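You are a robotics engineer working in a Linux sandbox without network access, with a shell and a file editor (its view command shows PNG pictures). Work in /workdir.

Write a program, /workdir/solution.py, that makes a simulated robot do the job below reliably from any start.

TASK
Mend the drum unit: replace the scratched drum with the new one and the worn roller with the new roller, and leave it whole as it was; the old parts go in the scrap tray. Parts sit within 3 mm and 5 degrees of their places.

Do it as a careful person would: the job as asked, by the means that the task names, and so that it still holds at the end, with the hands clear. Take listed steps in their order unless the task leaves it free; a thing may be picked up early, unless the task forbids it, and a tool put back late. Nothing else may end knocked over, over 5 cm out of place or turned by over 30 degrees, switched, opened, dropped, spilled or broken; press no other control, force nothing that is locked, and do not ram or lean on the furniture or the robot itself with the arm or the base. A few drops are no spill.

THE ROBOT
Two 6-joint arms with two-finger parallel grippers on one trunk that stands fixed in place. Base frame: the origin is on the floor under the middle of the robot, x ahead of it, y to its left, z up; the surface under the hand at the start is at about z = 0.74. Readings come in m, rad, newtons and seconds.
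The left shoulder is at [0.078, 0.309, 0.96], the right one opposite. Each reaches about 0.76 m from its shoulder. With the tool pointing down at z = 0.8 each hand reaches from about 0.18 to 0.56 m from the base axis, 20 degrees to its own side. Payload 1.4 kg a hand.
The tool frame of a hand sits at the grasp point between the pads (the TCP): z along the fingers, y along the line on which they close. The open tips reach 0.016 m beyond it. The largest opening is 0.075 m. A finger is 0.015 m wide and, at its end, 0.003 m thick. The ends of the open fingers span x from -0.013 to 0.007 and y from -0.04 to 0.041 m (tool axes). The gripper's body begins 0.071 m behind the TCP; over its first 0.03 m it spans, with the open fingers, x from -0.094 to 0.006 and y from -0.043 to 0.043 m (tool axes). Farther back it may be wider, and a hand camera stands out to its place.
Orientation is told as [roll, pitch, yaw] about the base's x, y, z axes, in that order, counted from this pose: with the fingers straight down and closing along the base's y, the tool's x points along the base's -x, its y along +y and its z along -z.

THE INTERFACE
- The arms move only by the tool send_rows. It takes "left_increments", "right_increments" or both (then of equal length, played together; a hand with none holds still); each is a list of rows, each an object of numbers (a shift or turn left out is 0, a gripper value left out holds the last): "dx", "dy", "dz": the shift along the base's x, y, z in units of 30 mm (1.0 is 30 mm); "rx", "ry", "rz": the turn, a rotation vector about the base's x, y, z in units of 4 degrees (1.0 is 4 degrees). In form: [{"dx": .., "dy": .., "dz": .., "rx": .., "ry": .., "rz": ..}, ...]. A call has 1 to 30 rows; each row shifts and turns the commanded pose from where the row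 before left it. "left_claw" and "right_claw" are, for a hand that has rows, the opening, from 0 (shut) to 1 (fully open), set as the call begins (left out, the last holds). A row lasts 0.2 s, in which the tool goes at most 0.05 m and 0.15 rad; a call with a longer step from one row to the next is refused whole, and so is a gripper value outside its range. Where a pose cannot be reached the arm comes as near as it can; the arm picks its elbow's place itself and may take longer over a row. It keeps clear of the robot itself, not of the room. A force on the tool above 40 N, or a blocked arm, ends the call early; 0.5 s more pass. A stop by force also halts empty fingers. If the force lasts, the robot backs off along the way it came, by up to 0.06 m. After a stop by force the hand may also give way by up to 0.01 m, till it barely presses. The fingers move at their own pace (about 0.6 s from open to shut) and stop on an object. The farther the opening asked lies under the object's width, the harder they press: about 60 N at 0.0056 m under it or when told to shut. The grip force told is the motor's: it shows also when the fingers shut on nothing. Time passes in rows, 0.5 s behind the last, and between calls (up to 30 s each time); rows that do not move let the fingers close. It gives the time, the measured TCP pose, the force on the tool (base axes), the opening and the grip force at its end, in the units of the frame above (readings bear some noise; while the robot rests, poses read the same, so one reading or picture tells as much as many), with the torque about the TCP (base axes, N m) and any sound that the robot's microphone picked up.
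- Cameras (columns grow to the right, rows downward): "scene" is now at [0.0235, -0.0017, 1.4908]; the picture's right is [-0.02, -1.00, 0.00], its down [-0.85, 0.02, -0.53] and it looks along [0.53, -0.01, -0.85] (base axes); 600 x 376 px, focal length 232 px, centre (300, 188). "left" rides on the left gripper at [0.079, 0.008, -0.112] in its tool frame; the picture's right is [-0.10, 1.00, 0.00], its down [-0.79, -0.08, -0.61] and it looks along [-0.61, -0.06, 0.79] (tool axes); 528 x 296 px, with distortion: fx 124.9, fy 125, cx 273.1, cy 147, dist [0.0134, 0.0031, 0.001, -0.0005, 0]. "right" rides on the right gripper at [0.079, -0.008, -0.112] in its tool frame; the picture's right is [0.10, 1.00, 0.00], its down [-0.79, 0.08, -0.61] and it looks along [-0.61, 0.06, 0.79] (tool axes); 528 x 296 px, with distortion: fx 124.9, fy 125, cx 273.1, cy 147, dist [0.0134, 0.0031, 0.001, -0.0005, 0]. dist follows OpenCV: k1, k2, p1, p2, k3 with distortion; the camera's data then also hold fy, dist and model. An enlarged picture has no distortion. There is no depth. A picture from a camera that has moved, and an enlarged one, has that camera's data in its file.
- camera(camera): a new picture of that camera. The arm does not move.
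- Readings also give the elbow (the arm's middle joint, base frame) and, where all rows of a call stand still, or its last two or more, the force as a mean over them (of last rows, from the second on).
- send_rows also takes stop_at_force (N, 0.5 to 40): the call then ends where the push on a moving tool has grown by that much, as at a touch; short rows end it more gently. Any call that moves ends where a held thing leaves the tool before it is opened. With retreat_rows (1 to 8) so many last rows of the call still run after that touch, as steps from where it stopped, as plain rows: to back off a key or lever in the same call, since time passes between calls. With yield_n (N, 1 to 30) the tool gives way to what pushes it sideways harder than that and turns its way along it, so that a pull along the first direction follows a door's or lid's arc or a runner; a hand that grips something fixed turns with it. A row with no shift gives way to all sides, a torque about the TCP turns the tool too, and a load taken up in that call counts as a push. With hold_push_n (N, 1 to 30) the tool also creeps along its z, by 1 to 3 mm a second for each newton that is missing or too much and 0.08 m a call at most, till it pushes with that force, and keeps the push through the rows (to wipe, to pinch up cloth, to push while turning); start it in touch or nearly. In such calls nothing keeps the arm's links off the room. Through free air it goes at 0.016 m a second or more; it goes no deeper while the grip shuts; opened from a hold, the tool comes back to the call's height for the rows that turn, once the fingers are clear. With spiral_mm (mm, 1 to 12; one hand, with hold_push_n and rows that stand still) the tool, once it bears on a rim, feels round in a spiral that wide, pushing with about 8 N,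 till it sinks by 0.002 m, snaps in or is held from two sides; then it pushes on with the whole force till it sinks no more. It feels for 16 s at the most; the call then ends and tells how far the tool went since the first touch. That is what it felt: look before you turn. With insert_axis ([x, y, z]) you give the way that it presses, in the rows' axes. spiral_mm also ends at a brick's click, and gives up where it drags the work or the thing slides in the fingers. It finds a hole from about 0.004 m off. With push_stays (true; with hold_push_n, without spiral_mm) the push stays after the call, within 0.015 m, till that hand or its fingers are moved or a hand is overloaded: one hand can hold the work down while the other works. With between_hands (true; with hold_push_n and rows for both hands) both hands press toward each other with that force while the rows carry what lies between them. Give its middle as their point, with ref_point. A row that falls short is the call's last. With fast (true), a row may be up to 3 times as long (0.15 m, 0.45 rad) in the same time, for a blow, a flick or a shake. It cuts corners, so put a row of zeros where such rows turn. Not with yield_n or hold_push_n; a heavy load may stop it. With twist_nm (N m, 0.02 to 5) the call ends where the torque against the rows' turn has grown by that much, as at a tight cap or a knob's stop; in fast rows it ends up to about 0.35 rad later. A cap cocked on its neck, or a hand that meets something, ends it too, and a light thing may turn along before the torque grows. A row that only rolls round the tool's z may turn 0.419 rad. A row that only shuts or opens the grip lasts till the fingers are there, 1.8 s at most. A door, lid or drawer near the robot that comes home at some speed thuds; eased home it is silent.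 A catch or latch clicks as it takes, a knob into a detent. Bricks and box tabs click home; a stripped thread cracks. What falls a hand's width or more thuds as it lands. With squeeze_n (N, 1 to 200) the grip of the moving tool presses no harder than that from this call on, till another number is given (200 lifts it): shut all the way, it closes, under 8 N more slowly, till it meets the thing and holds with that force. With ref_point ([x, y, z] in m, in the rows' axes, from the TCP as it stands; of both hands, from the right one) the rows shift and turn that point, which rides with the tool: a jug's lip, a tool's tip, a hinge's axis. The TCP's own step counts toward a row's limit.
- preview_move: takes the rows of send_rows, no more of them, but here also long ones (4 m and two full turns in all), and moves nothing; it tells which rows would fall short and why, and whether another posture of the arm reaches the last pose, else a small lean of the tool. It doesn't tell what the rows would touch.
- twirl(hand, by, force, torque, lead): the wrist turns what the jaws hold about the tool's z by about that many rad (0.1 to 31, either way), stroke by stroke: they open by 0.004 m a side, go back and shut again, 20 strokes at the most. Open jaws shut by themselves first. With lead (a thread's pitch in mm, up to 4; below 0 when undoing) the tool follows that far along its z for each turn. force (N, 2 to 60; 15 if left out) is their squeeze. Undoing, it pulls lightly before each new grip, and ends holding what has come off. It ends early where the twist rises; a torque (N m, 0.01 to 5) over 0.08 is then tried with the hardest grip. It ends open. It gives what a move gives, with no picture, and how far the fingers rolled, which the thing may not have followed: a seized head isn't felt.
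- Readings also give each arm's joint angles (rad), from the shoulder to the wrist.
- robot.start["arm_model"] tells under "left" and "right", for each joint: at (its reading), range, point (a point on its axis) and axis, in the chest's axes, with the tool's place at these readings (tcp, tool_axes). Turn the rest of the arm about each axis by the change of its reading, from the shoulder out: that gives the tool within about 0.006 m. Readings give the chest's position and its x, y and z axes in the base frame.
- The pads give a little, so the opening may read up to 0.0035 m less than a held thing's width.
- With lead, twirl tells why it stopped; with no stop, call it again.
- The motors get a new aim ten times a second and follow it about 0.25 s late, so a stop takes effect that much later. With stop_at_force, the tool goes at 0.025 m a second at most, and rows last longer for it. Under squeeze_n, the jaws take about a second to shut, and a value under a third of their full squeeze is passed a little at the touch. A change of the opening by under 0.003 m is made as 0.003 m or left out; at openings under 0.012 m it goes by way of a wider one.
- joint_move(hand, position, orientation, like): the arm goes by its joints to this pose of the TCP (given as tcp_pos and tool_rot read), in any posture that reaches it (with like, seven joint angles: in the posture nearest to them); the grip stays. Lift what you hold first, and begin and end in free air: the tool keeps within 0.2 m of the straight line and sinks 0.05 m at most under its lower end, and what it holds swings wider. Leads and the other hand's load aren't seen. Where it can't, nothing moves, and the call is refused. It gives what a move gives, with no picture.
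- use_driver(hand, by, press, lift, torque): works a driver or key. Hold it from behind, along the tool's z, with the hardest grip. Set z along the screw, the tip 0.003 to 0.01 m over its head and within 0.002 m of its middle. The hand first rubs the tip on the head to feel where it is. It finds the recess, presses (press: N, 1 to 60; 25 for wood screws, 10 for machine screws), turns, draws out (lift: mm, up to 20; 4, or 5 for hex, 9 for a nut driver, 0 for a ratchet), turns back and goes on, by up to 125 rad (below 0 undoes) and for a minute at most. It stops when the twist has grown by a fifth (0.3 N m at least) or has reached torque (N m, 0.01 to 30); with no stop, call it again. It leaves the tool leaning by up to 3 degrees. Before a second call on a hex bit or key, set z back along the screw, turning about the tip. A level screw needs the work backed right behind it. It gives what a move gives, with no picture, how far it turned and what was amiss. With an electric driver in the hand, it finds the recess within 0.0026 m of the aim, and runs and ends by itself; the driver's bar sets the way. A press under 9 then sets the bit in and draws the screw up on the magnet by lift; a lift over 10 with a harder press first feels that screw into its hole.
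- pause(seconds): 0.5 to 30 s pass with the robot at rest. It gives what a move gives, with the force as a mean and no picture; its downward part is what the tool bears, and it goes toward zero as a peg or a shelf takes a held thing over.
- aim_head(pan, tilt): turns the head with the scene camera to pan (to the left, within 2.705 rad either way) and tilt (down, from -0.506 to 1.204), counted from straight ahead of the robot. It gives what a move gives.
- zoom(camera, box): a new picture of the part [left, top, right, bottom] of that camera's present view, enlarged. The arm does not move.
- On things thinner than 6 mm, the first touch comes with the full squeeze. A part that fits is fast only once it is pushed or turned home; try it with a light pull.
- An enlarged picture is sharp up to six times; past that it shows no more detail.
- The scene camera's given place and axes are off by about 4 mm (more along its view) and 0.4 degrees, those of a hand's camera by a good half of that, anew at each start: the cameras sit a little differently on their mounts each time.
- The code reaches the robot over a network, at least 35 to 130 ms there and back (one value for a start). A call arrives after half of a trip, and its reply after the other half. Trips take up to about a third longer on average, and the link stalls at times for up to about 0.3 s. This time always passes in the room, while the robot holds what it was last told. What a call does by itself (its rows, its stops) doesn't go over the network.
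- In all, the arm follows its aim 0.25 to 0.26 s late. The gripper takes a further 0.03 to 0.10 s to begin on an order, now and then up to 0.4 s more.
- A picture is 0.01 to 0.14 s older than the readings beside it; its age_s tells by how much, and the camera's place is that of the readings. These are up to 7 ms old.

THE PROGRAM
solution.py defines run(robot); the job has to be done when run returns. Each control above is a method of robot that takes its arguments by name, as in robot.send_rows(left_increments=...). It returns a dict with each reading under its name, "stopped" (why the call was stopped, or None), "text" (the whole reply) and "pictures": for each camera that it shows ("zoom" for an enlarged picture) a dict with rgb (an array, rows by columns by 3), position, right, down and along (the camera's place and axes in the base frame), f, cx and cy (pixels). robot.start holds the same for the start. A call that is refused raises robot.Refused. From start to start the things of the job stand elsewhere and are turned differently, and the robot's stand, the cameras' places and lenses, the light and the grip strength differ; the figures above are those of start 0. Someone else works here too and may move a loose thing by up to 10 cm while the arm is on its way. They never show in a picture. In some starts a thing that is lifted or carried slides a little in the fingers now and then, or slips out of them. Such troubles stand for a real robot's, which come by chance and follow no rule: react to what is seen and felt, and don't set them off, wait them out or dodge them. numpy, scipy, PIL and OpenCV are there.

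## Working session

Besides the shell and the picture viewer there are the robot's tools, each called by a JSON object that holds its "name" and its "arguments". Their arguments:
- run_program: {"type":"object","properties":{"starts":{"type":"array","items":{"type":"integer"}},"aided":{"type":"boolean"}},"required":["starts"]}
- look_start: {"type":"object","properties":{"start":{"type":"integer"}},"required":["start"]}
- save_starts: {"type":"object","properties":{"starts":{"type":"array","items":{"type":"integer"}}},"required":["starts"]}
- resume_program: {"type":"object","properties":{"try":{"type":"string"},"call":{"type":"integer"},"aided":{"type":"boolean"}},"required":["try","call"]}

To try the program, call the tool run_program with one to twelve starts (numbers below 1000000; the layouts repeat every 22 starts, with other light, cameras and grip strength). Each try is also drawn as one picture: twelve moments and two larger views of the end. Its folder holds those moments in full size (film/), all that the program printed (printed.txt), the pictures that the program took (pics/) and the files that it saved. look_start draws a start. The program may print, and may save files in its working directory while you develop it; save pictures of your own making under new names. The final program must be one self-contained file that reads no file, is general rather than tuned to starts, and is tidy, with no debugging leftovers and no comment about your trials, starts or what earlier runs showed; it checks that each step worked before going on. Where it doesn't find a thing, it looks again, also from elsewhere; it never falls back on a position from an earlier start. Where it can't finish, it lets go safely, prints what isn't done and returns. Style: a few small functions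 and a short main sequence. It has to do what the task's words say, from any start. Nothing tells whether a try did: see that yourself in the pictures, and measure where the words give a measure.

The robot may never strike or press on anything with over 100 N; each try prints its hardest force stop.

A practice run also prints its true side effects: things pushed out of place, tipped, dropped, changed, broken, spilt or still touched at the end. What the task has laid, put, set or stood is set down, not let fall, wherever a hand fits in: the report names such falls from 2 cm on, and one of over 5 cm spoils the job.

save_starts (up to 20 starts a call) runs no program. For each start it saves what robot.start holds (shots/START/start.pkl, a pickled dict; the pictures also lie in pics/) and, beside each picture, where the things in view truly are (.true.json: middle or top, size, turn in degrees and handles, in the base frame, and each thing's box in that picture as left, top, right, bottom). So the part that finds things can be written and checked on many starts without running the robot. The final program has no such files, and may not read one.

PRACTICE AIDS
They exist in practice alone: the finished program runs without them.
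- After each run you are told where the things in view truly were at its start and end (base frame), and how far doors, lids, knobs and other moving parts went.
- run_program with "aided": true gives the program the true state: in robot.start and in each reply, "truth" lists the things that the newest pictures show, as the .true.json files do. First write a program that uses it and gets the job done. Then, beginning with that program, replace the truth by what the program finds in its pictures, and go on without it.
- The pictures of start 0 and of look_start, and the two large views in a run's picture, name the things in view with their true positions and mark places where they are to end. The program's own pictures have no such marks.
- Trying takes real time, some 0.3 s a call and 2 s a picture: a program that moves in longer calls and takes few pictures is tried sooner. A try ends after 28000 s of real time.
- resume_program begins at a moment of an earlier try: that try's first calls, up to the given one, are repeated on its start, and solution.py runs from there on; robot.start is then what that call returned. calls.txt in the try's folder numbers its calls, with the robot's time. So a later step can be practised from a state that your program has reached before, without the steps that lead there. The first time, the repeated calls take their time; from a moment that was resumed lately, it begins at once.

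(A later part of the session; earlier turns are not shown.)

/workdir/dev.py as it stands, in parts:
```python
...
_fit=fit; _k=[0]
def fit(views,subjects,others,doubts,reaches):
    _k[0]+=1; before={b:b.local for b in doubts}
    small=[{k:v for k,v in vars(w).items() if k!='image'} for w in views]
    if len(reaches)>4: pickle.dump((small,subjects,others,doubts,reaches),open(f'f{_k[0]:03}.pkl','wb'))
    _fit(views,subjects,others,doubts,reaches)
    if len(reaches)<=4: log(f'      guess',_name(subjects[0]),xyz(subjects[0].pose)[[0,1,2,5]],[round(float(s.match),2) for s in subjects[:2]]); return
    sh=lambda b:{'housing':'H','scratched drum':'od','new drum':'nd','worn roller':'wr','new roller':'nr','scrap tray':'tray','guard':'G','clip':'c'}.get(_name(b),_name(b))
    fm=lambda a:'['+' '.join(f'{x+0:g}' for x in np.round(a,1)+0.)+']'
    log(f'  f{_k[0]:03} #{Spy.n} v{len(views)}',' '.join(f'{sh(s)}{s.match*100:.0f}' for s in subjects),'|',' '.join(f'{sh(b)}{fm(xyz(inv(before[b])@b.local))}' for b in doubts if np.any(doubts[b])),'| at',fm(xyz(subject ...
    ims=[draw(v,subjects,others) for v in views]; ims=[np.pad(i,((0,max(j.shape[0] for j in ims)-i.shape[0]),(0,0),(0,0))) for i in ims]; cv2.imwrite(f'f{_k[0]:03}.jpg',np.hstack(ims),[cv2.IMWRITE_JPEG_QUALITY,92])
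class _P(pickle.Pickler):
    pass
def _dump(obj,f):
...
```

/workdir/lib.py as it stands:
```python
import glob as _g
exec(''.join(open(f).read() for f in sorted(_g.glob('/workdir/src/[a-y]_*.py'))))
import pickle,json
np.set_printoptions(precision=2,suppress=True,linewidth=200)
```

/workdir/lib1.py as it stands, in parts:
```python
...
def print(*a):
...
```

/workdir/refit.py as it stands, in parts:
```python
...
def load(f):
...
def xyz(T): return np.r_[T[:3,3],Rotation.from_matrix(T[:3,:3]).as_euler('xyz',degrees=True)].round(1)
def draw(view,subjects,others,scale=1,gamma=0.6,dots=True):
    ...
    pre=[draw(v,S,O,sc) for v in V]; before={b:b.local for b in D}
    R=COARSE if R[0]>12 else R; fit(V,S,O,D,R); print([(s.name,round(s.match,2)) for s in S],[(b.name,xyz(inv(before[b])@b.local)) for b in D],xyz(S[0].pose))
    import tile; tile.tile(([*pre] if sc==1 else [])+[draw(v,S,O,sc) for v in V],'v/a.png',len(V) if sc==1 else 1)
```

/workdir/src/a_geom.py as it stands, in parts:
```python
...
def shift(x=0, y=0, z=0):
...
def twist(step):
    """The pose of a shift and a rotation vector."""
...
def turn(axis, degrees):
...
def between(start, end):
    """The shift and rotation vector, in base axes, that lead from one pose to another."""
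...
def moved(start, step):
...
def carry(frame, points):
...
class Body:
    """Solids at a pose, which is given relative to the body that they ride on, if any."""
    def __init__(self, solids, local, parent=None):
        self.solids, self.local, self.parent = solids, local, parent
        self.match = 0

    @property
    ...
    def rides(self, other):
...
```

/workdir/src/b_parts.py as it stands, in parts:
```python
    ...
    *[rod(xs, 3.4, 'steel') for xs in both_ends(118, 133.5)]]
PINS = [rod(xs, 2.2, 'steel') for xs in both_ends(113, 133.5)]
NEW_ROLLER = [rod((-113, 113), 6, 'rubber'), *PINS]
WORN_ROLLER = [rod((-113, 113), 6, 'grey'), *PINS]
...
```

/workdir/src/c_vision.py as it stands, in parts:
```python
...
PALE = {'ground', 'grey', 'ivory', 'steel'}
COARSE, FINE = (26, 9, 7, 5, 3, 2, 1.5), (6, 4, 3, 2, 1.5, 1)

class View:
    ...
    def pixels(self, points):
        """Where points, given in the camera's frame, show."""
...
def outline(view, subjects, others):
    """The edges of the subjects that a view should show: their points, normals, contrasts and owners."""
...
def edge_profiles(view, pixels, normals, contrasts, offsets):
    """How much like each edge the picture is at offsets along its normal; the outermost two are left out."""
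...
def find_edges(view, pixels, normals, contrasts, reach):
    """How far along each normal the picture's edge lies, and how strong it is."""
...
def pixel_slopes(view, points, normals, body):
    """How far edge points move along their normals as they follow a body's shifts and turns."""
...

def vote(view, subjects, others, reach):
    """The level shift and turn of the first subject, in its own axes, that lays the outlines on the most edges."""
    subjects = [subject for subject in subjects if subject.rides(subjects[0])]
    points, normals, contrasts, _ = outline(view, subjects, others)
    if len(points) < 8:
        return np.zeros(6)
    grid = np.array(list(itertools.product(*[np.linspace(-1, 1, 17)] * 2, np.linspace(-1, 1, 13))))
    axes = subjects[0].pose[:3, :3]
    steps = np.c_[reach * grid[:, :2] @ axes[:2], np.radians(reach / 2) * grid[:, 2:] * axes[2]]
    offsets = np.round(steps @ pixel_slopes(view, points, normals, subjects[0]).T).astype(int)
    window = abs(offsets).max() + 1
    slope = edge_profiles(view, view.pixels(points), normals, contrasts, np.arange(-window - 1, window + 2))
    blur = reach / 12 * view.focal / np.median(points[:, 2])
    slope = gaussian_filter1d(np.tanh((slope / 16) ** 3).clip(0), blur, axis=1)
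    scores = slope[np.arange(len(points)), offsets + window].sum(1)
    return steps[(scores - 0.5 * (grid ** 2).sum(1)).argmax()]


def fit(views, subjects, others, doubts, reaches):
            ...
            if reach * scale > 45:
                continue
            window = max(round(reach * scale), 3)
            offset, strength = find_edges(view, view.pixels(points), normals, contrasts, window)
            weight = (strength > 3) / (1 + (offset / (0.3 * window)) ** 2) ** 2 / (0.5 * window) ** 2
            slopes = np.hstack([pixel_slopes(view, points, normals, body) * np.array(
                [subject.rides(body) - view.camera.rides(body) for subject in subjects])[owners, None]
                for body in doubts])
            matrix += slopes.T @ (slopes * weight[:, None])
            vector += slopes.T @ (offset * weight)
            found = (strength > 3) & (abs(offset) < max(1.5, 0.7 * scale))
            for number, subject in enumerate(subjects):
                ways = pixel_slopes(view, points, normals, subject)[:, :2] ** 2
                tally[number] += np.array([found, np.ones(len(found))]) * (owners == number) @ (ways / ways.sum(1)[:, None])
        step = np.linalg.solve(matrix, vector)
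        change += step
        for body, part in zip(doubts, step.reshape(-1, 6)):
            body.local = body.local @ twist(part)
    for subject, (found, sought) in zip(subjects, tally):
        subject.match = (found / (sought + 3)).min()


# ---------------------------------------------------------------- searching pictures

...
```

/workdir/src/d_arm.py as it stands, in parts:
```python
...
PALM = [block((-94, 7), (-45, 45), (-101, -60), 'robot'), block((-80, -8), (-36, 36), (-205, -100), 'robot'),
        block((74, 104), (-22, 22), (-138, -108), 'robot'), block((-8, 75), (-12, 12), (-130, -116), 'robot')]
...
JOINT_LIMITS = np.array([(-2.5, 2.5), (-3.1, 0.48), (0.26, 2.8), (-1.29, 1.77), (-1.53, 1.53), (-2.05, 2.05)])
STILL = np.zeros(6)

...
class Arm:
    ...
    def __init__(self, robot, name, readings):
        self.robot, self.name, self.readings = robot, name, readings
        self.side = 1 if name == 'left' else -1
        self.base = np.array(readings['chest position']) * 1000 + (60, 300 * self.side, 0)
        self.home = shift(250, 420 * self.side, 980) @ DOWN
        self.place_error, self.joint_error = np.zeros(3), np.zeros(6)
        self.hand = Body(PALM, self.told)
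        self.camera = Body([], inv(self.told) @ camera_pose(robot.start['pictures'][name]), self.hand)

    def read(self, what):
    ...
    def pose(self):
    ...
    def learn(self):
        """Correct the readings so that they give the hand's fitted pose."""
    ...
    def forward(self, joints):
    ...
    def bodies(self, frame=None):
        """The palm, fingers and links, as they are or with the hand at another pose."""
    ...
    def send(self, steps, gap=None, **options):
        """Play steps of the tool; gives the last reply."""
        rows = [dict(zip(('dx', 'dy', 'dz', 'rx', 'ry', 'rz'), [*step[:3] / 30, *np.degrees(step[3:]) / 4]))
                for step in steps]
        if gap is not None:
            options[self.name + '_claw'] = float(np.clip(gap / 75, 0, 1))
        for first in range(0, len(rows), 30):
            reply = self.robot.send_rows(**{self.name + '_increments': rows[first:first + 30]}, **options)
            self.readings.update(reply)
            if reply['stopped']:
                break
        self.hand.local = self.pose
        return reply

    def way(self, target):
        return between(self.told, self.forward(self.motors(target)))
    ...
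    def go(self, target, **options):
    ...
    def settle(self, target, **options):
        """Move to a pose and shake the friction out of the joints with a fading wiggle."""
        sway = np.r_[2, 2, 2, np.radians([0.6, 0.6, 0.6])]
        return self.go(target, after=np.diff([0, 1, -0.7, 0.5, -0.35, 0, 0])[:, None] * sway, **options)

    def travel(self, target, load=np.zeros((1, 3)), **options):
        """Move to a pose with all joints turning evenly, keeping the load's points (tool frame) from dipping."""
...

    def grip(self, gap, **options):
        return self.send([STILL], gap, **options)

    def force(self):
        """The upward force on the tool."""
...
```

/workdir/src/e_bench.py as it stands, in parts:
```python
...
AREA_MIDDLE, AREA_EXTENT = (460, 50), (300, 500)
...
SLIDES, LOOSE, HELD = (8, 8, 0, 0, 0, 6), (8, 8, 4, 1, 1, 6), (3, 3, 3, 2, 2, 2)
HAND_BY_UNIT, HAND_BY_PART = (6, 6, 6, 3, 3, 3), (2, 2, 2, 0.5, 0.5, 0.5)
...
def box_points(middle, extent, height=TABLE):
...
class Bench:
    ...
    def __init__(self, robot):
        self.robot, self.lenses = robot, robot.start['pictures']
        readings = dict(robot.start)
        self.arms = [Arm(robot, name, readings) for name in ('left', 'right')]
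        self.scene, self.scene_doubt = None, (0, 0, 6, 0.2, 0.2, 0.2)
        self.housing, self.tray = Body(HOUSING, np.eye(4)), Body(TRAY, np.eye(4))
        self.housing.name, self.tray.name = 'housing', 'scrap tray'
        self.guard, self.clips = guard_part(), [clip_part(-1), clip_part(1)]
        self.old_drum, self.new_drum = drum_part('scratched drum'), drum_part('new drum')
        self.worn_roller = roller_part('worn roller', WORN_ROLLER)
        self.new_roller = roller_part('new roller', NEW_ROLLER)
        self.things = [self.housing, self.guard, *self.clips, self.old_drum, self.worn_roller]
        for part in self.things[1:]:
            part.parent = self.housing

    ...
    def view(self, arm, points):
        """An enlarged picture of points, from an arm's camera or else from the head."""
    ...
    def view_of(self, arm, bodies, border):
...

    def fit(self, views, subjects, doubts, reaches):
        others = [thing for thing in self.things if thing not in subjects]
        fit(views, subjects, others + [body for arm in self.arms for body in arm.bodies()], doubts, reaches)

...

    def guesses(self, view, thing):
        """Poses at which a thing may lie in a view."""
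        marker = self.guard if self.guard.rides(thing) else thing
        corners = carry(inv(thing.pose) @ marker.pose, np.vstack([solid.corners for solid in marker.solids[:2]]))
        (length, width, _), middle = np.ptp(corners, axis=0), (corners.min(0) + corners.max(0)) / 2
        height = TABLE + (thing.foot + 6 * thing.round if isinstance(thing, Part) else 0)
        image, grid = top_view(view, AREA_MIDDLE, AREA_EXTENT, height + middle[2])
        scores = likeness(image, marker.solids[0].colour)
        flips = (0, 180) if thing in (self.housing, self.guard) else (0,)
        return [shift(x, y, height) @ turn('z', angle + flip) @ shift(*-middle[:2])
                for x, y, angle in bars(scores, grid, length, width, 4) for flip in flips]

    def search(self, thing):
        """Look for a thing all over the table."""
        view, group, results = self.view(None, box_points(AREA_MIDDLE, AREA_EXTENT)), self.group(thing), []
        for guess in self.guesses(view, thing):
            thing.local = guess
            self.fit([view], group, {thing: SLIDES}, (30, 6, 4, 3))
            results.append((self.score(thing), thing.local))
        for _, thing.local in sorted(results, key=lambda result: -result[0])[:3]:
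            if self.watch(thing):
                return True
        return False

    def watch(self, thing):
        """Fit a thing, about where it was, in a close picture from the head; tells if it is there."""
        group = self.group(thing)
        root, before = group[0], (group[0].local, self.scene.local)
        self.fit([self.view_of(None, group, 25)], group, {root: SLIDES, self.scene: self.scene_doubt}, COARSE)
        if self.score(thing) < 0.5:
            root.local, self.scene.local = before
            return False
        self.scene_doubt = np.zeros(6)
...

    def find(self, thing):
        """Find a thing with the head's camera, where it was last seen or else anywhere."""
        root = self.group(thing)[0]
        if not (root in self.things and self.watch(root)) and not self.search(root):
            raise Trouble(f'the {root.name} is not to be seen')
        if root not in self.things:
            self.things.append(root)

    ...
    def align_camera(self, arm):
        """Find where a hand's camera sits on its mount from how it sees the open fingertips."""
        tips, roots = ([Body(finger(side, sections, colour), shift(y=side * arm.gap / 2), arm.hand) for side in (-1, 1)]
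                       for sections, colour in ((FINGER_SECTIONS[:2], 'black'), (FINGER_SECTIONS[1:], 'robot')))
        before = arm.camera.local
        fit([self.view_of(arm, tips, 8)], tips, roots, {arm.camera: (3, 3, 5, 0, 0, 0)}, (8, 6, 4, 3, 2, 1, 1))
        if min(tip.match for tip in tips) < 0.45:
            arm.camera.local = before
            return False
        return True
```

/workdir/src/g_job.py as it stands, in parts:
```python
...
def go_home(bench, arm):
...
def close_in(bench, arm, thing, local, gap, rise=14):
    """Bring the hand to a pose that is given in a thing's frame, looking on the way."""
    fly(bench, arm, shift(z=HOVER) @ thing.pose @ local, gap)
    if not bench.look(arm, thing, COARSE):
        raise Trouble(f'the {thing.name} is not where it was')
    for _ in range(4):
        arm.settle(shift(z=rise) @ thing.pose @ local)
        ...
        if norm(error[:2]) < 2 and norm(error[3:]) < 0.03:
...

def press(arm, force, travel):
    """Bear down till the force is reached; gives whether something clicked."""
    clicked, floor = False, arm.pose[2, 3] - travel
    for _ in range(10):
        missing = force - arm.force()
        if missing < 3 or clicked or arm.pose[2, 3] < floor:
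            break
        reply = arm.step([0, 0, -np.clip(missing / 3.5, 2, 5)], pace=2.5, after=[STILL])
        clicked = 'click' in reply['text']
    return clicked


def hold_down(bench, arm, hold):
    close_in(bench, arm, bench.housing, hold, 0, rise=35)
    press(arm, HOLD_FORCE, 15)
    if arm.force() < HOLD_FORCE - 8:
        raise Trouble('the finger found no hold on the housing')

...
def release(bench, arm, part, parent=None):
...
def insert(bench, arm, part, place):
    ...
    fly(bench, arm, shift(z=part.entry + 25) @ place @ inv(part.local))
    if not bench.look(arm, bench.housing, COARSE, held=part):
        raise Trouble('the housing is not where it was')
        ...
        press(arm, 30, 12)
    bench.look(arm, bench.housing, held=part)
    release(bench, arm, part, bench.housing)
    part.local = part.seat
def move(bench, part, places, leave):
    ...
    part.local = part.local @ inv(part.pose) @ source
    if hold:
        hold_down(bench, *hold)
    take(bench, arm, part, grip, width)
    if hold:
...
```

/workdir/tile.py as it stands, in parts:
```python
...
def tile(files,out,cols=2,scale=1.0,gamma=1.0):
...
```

View /workdir/v/a.png

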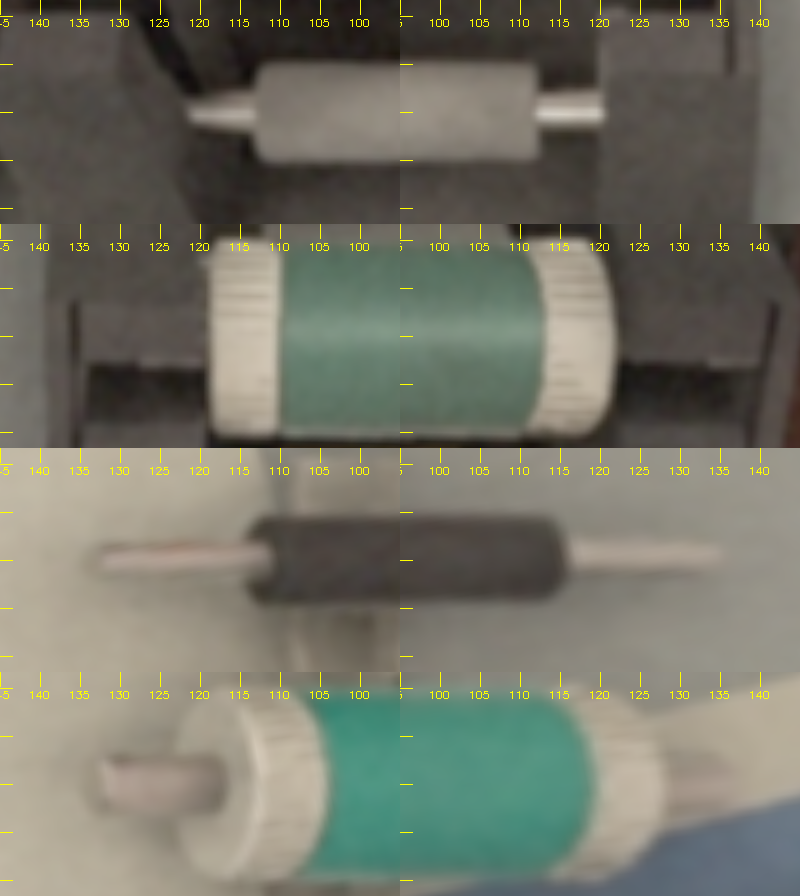

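```bash
cd /workdir && sed -i 's/both_ends(113, 133.5)/both_ends(112, 133.5)/; s/rod((-113, 113), 6/rod((-112, 112), 6/g; s/rod(xs, 2.2, /rod(xs, 2, /' src/b_parts.py && cat > t8.py <<'E'
from refit import *
for f in ('017_start0/f079','017_start0/f082','015_start0/f071','015_start0/f073'):
  for g in (1,1.5,2.2):
    V,S,O,D,R=load(f'runs/{f}.pkl')
    for v in V: v.image=cv2.GaussianBlur((120*(v.rgb/120.)**g/g).astype(np.float32),(0,0),0.8)
    for b in D:
        if b.name=='hand': D[b]=np.zeros(6)
        else: D[b]=(8,8,10,0,.3,6)
    for k in range(2): fit(V[:2],S,O,D,COARSE)
    print(f,g,[(s.name,round(float(s.match),2)) for s in S],xyz(S[0].pose))
E
python3 t8.py
```

```text
017_start0/f079 1 [('new roller', 0.79)] [488.6 136.1 745.1   0.   -0.2  15.4]
017_start0/f079 1.5 [('new roller', 0.74)] [488.1 135.9 747.    0.   -0.2  15.3]
017_start0/f079 2.2 [('new roller', 0.72)] [487.8 135.9 748.1   0.   -0.1  15.4]
017_start0/f082 1 [('new roller', 0.59)] [488.9 133.9 748.8   0.1   0.   15.2]
017_start0/f082 1.5 [('new roller', 0.62)] [488.6 133.8 749.7   0.1   0.   15.2]
017_start0/f082 2.2 [('new roller', 0.59)] [487.9 133.9 752.    0.1   0.   15.2]
015_start0/f071 1 [('new drum', 0.5)] [489.1 179.5 757.6  -0.   -1.1  15.8]
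015_start0/f071 1.5 [('new drum', 0.5)] [488.7 179.4 759.1  -0.   -0.9  15.7]
015_start0/f071 2.2 [('new drum', 0.82)] [479.2 176.9 762.6  -0.   -1.1  15.8]
015_start0/f073 1 [('new drum', 0.9)] [479.  176.6 756.4  -0.    0.4  15.7]
015_start0/f073 1.5 [('new drum', 0.9)] [478.8 176.6 757.6  -0.    0.2  15.7]
015_start0/f073 2.2 [('new drum', 0.77)] [478.7 176.6 758.3  -0.   -0.   15.8]
```

```bash
cd /workdir && python3 - <<'E'
s=open('src/c_vision.py').read()
old=s[s.index("            matrix += slopes.T"):s.index("        step = np.linalg.solve")]
new='''            matrix += slopes.T @ (slopes * weight[:, None])
            vector += slopes.T @ (offset * weight)
            found = (strength > 3) & (abs(offset) < max(1.5, 0.7 * scale))
            for number, subject in enumerate(subjects):
                own = owners == number
                bulge = own * (view.focal / points[:, 2]) ** POW * BULGE
                pull = slopes.T @ (bulge * weight) / (1 + bulge ** 2 @ weight)
                matrix -= np.outer(pull, slopes.T @ (bulge * weight))
                vector -= pull * (offset @ (bulge * weight))
                ways = pixel_slopes(view, points, normals, subject)[:, :2] ** 2
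                tally[number] += np.array([found & own, own]) @ (ways / ways.sum(1)[:, None])
'''
s=s.replace(old,new).replace("COARSE, FINE =","POW, BULGE = 1, 1\nCOARSE, FINE =")
open('src/c_vision.py','w').write(s)
E
cat > t8.py <<'E'
from refit import *
import lib
for f in ('017_start0/f079','017_start0/f081','017_start0/f082','015_start0/f071','015_start0/f072','015_start0/f073'):
  out=[]
  for lib.POW,lib.BULGE in ((0,0),(0,3),(0.5,2),(1,1)):
    V,S,O,D,R=load(f'runs/{f}.pkl')
    S[0].local=shift(487,133.5,752)@turn('z',15.4) if '017' in f else shift(478,176.5,758)@turn('z',15.7)
    for b in D:
        if b.name=='hand': D[b]=np.zeros(6)
        else: D[b]=(8,8,5,0,.5,6)
    for k in range(2): fit(V[:2],S,O,D,COARSE)
    out.append(f'{S[0].match:.2f} {xyz(S[0].pose)[[0,2,4]]}')
  print(f,*out)
E
python3 t8.py
```

```text
017_start0/f079 0.75 [488.6 745.3  -0.5] 0.83 [486.1 757.9  -0.1] 0.82 [486.3 756.7  -0.1] 0.69 [487.7 749.    0. ]
017_start0/f081 0.64 [488.2 749.4   0.3] 0.76 [486.9 753.1   0.5] 0.81 [487.4 751.    0.7] 0.70 [488.6 747.6   0.5]
017_start0/f082 0.62 [488.7 748.7   0.4] 0.77 [486.9 754.5   0.6] 0.78 [487.1 753.5   0.7] 0.69 [487.8 750.7   0.8]
015_start0/f071 0.49 [489.6 757.7  -0. ] 0.35 [488.9 759.6   0.1] 0.35 [488.9 759.4   0.2] 0.33 [489.  759.3   0.2]
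015_start0/f072 0.90 [478.8 756.8   0.4] 0.90 [478.8 756.4   0.5] 0.90 [478.7 756.9   0.5] 0.90 [478.7 756.8   0.6]
015_start0/f073 0.90 [479.  756.5   0.3] 0.91 [479.  755.9   0.4] 0.91 [478.9 756.7   0.4] 0.87 [478.9 756.8   0.5]
```

```bash
cd /workdir && python3 - <<'E'
s=open('src/c_vision.py').read()
s=s.replace("POW, BULGE = 1, 1\n","")
old=s[s.index("                bulge = own"):s.index("                ways = pixel_slopes")]
new='''                pull, total = slopes.T @ (own * weight), own @ weight + EDGE_BIAS ** -2
                matrix -= np.outer(pull, pull) / total
                vector -= pull * (offset @ (own * weight)) / total
'''
s=s.replace(old,new).replace("COARSE, FINE =","EDGE_BIAS = 2.0\nCOARSE, FINE =")
open('src/c_vision.py','w').write(s)
E
cat > t8.py <<'E'
from refit import *
import tile
V,S,O,D,R=load(f'runs/015_start0/f071.pkl')
S[0].local=shift(478,176.5,758)@turn('z',15.7)
a=draw(V[0],S,O,1.3); print(vote(V[0],S,O,26)); fit(V,S,O,D,COARSE); tile.tile([a,draw(V[0],S,O,1.3)],'v/a.png')
E
python3 t8.py
```

```text
[13.39 -0.39  0.    0.    0.    0.  ]
```

View /workdir/v/a.png

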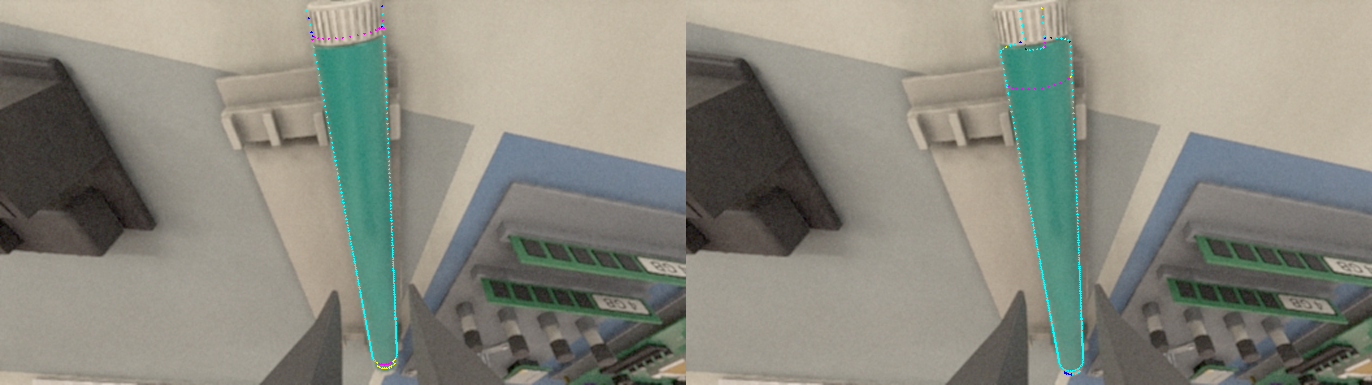

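```bash
cd /workdir && python3 - <<'E'
s=open('src/c_vision.py').read()
s=s.replace("EDGE_BIAS = 2.0\nCOARSE, FINE = (26, 9, 7, 5, 3, 2, 1.5), (6, 4, 3, 2, 1.5, 1)","EDGE_BIAS, REACHES, VOTE_REACH = 2.0, (8, 6, 4, 3, 2, 1.5, 1), 28")
a=s.index("def vote("); b=s.index("# ---------------------------------------------------------------- searching")
s=s[:a]+'''def vote(view, subjects, others):
    """The level motion of the subjects that lays their outlines on the most edges; ends count as much as sides."""
    points, normals, contrasts, _ = outline(view, subjects, others)
    if len(points) < 8:
        return np.eye(4)
    grid = np.array(list(itertools.product(*[np.linspace(-1, 1, 17)] * 2, np.linspace(-1, 1, 13))))
    frame = subjects[0].pose
    steps = np.c_[VOTE_REACH * grid[:, :2] @ frame[:2, :3], 0.22 * grid[:, 2:] * frame[2, :3]]
    slopes = pixel_slopes(view, points, normals, subjects[0])
    offsets = np.round(steps @ slopes.T).astype(int)
    window = abs(offsets).max() + 1
    edges = edge_profiles(view, view.pixels(points), normals, contrasts, np.arange(-window - 1, window + 2))
    blur = 2.2 * view.focal / np.median(points[:, 2])
    edges = gaussian_filter1d(np.tanh((edges / 16) ** 3).clip(0), blur, axis=1)
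    weights = (slopes[:, :2] ** 2 / (1 + (slopes[:, :2] ** 2).sum(0))).sum(1)
    scores = edges[np.arange(len(points)), offsets + window] @ weights * (1 - 0.03 * (grid ** 2).sum(1))
    return frame @ twist(steps[scores.argmax()]) @ inv(frame)


def fit(views, subjects, others, doubts, reaches=REACHES):
    """Move the bodies in doubt till the subjects' outlines lie on the edges in the views.

    doubts gives for each such body how far it may be off along (mm) and about (degrees) its own axes.
    Each round looks for edges within the next of the reaches (mm), and allows for blur making a subject
    look thicker or thinner. The other bodies only hide things. Gives each subject's match: the share of
    its outline that was found at its ends or along its sides, whichever is less.
    """
    spread = (np.array(list(doubts.values())) * np.r_[1, 1, 1, np.radians([1, 1, 1])]).ravel() + 1e-6
    change = np.zeros(len(spread))
    for reach in reaches:
        matrix, vector, tally = np.diag(spread ** -2), -change / spread ** 2, np.zeros((len(subjects), 2, 2))
        for view in views:
            points, normals, contrasts, owners = outline(view, subjects, others)
            scale = view.focal / np.median(points[:, 2]) if len(points) else np.inf
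            if reach * scale > 45:
                continue
            window = max(round(reach * scale), 3)
            offset, strength = find_edges(view, view.pixels(points), normals, contrasts, window)
            weight = (strength > 3) / (1 + (offset / (0.3 * window)) ** 2) ** 2 / (0.5 * window) ** 2
            slopes = np.hstack([pixel_slopes(view, points, normals, body) * np.array(
                [subject.rides(body) - view.camera.rides(body) for subject in subjects])[owners, None]
                for body in doubts])
            matrix += slopes.T @ (slopes * weight[:, None])
            vector += slopes.T @ (offset * weight)
            found = (strength > 3) & (abs(offset) < max(1.5, 0.7 * scale))
            for number, subject in enumerate(subjects):
                own = owners == number
                pull, total = slopes.T @ (own * weight), own @ weight + EDGE_BIAS ** -2
                matrix -= np.outer(pull, pull) / total
                vector -= pull * (offset @ (own * weight)) / total
                ways = pixel_slopes(view, points, normals, subject)[:, :2] ** 2
                tally[number] += np.array([found & own, own]) @ (ways / ways.sum(1)[:, None])
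        step = np.linalg.solve(matrix, vector)
        change += step
        for body, part in zip(doubts, step.reshape(-1, 6)):
            body.local = body.local @ twist(part)
    return dict(zip(subjects, (tally[:, 0] / (tally[:, 1] + 3)).min(1)))


'''+s[b:]
open('src/c_vision.py','w').write(s)

s=open('src/a_geom.py').read()
s=s.replace("        self.match = 0\n","")
open('src/a_geom.py','w').write(s)

s=open('src/e_bench.py').read()
a=s.index("    def fit(self"); b=s.index("    def guesses(self")
s=s[:a]+'''    def others(self, subjects):
        """All that may hide the subjects."""
        return [thing for thing in self.things if thing not in subjects] + [
            body for arm in self.arms for body in arm.bodies()]

    def seek(self, views, subjects, doubts):
        """Fit the bodies in doubt, if need be after a vote on the first; they stay put unless the first subject shows."""
        start, results = [body.local for body in doubts], []
        for attempt in range(2):
            if attempt:
                group, mover = self.group(subjects[0]), next(iter(doubts))
                motion = vote(views[0], group, self.others(group))
                mover.local = (motion if mover is group[0] else inv(motion)) @ mover.local
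            matches = fit(views, subjects, self.others(subjects), doubts)
            results.append((matches[subjects[0]], matches, [body.local for body in doubts]))
            for body, body.local in zip(doubts, start):
                pass
            if matches[subjects[0]] > 0.7:
                break
        best, self.matches, fitted = max(results, key=lambda result: result[0])
        if best > 0.45:
            for body, local in zip(doubts, fitted):
                body.local = local
        return best > 0.45

    def look(self, arm, thing, held=None, detail=None):
        """Fit how the hand stands to a thing and how a held part sits in the hand; tells if the thing is there."""
        group = self.group(thing)
        root, subjects = group[0], group + [held] * bool(held)
        views = [self.view_of(arm, group, 20), self.view_of(None, subjects, 20)]
        if detail is not None:
            views.append(self.view(arm, box_points(detail[:2], (25, 25), detail[2])))
        doubts = {root: LOOSE, arm.hand: HAND_BY_PART}
        if root is self.housing:
            self.seek(views[1:2], group, {root: SLIDES})
            doubts = {arm.hand: HAND_BY_UNIT, root: SLIDES}
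        if held:
            doubts[held] = HELD
        seen = self.seek(views, subjects, doubts)
        arm.learn()
        return seen

'''.replace('''            for body, body.local in zip(doubts, start):
                pass
''','''            for body, local in zip(doubts, start):
                body.local = local
''')+s[b:]
a=s.index("    def search(self"); b=s.index("    def find(self")
s=s[:a]+'''    def search(self, thing):
        """Look for a thing all over the table."""
        view, group, results = self.view(None, box_points(AREA_MIDDLE, AREA_EXTENT)), self.group(thing), []
        for thing.local in self.guesses(view, thing):
            thing.local = vote(view, group, self.others(group)) @ thing.local
            results.append((fit([view], group, self.others(group), {thing: SLIDES}, (6, 4, 3))[thing], thing.local))
        for _, thing.local in sorted(results, key=lambda result: -result[0])[:3]:
            if self.watch(thing):
                return True
        return False

    def watch(self, thing):
        """Fit a thing, about where it was, in a close picture from the head; tells if it is there."""
        group = self.group(thing)
        seen = self.seek([self.view_of(None, group, 25)], group, {group[0]: SLIDES, self.scene: self.scene_doubt})
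        if seen:
            self.scene_doubt = np.zeros(6)
        return seen

'''+s[b:]
a=s.index("        fit([self.view_of(arm, tips, 8)]")
s=s[:a]+'''        matches = fit([self.view_of(arm, tips, 8)], tips, roots, {arm.camera: (3, 3, 5, 0, 0, 0)})
        if min(matches.values()) < 0.45:
            arm.camera.local = before
            return False
        return True
'''
s=s.replace("        self.scene, self.scene_doubt = None, (0, 0, 6, 0.2, 0.2, 0.2)\n","        self.scene, self.scene_doubt, self.matches = None, (0, 0, 6, 0.2, 0.2, 0.2), {}\n")
open('src/e_bench.py','w').write(s)

s=open('src/d_arm.py').read()
s=s.replace("STILL = np.zeros(6)","STIFFNESS = np.array([230, 280, 180, 12, 12, 13]) * 1000\nSTILL = np.zeros(6)")
s=s.replace("        self.hand = Body(PALM, self.told)\n","        self.hand, self.aim = Body(PALM, self.told), self.told\n")
s=s.replace("""        self.hand.local = self.pose
        return reply
""","""        self.hand.local = self.pose
        self.aim = self.told if reply['stopped'] else moved(self.aim, np.sum(steps, axis=0))
        return reply
""")
s=s.replace("""        return self.go(target, after=np.diff([0, 1, -0.7, 0.5, -0.35, 0, 0])[:, None] * sway, **options)
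""","""        self.go(target, after=np.diff([0, 1, -0.7, 0.5, -0.35, 0, 0])[:, None] * sway, **options)
        self.aim = self.told
""")
s=s.replace("""    def grip(self, gap""",'''    def bear(self, force):
        """Aim the soft joints so that the fingertips, where they are, bear straight down with a force."""
        joints = self.joints(self.told)
        heights = np.array([carry(self.forward(joints + row), (0, 0, 14))[2] for row in np.eye(7, 6, -1) / 1000])
        target = self.forward(joints - force * 1000 * (heights[1:] - heights[0]) / STIFFNESS)
        return self.step(between(self.aim, target), pace=4, after=[STILL] * 2)

    def grip(self, gap''')
open('src/d_arm.py','w').write(s)

s=open('src/g_job.py').read()
s=s.replace("bench.look(arm, thing, COARSE)","bench.look(arm, thing)").replace("bench.look(arm, bench.housing, COARSE, held=part)","bench.look(arm, bench.housing, held=part)")
a=s.index("def press("); b=s.index("def hold_down")
s=s[:a]+'''def press(arm, force, travel):
    """Bear down till the force is reached; gives whether something clicked."""
    load, floor = 0, arm.pose[2, 3] - travel
    for _ in range(12):
        if arm.force() > force - 3 or arm.pose[2, 3] < floor:
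            break
        if arm.force() < 3.5:
            reply = arm.step([0, 0, -2], after=[STILL] * 2)
        else:
            load = max(load, arm.force()) + min(force - arm.force(), 7)
            reply = arm.bear(load)
        if 'click' in reply['text']:
            return True
    return False


'''+s[b:]
s=s.replace("""    if hold:
        go_home(bench, hold[0])""","""    if hold:
        hold[0].bear(0)
        go_home(bench, hold[0])""")
s=s.replace("""    bench.look(arm, bench.housing, held=part)
    release(""","""    arm.bear(2)
    bench.look(arm, bench.housing, held=part)
    release(""")
open('src/g_job.py','w').write(s)

d=open('dev.py').read()
d=d.replace("def fit(views,subjects,others,doubts,reaches):","def fit(views,subjects,others,doubts,reaches=REACHES):").replace("    _fit(views,subjects,others,doubts,reaches)\n","    M=_fit(views,subjects,others,doubts,reaches)\n").replace("round(float(s.match),2) for s in subjects[:2]]); return","round(float(M[s]),2) for s in subjects[:2]]); return M").replace("s.match*100","M[s]*100").replace("[cv2.IMWRITE_JPEG_QUALITY,92])\n","[cv2.IMWRITE_JPEG_QUALITY,92])\n    return M\n")
open('dev.py','w').write(d)
d=open('refit.py').read()
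d=d.replace("R=COARSE if R[0]>12 else R; fit(V,S,O,D,R); print([(s.name,round(s.match,2)) for s in S]","M=fit(V,S,O,D); print([(s.name,round(float(M[s]),2)) for s in S]")
open('refit.py','w').write(d)
E
cat > t8.py <<'E'
from refit import *
V,S,O,D,R=load(f'runs/015_start0/f071.pkl')
for dx in (-15,0,15):
    S[0].local=shift(478+dx,176.5,758)@turn('z',15.7); print(xyz(vote(V[0],S,O)@S[0].pose))
V,S,O,D,R=load(f'runs/017_start0/f083.pkl'); print(xyz(S[0].pose),xyz(vote(V[0],S[:1],O+S[1:])@S[0].pose)); print(fit(V,S,O,D).values(),xyz(S[0].pose))
E
python3 t8.py; python3 build.py dev
```

```text
[491.  180.  758.    0.    0.   15.7]
[481.5 173.  758.    0.    0.   13.6]
[479.  176.5 758.    0.    0.   15.7]
[452.1 -99.3 740.   -0.    0.  -88.6] [ 455.6 -102.8  740.    -0.     0.   -90.7]
dict_values([np.float64(0.6121114249469894), np.float64(0.6577076284137053)]) [454.7 -99.8 740.   -0.    0.  -88.8]
```

{"name": "run_program", "arguments": {"starts": [0], "aided": true}}

```text
start 0: the program ran to its end; ended at 624 s after 432 calls; force stops 9, the hardest at 47 N; side effects: none; picture: runs/019_start0/film.png
truly, at the start (base frame, m): drum housing middle [0.441, -0.073, 0.77], turned -88.0 degrees; new roller middle [0.486, 0.13, 0.758], turned 15.0 degrees; new drum middle [0.474, 0.173, 0.764], turned 15.0 degrees; drum guard middle [0.436, -0.073, 0.796], turned -88.0 degrees; bearing clip middle [0.418, 0.055, 0.802], turned -88.0 degrees; bearing clip middle [0.425, -0.201, 0.802], turned -88.0 degrees; scratched drum middle [0.422, -0.073, 0.784], turned -88.0 degrees; scrap top [0.555, -0.313, 0.744], turned -90.0 degrees; memory card middle [0.435, 0.312, 0.761], turned -90.0 degrees; memory card middle [0.47, 0.312, 0.761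], turned -90.0 degrees; push pin middle [0.512, 0.369, 0.766], turned 90.0 degrees; push pin middle [0.512, 0.331, 0.766], turned 90.0 degrees; push pin middle [0.512, 0.293, 0.766], turned 90.0 degrees; main board middle [0.52, 0.54, 0.759], turned -90.0 degrees; scrap tray middle [0.555, -0.313, 0.756], turned -90.0 degrees; push pin middle [0.512, 0.255, 0.766], turned 90.0 degrees
truly, at the end (base frame, m): drum housing middle [0.439, -0.074, 0.77], turned -87.0 degrees; new roller middle [0.419, -0.075, 0.766], turned -87.0 degrees; new drum middle [0.42, -0.076, 0.784], turned -87.0 degrees; drum guard middle [0.434, -0.074, 0.796], turned -87.0 degrees; bearing clip middle [0.413, 0.053, 0.802], turned -87.0 degrees; bearing clip middle [0.427, -0.203, 0.803], turned -87.0 degrees; scratched drum middle [0.558, -0.331, 0.756], turned -180.0 degrees; worn roller middle [0.554, -0.282, 0.75], turned 180.0 degrees; scrap top [0.555, -0.313, 0.744], turned -90.0 degrees; memory card middle [0.435, 0.312, 0.761], turned -90.0 degrees; memory card middle [0.47, 0.312, 0.761], turned -90.0 degrees; push pin middle [0.512, 0.369, 0.766], turned 90.0 degrees; push pin middle [0.512, 0.331, 0.766], turned 90.0 degrees; push pin middle [0.512, 0.293, 0.766], turned 90.0 degrees; memory carton middle [0.275, 0.14, 0.748], turned -98.0 degrees; push pin middle [0.512, 0.255, 0.766], turned 90.0 degrees
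```

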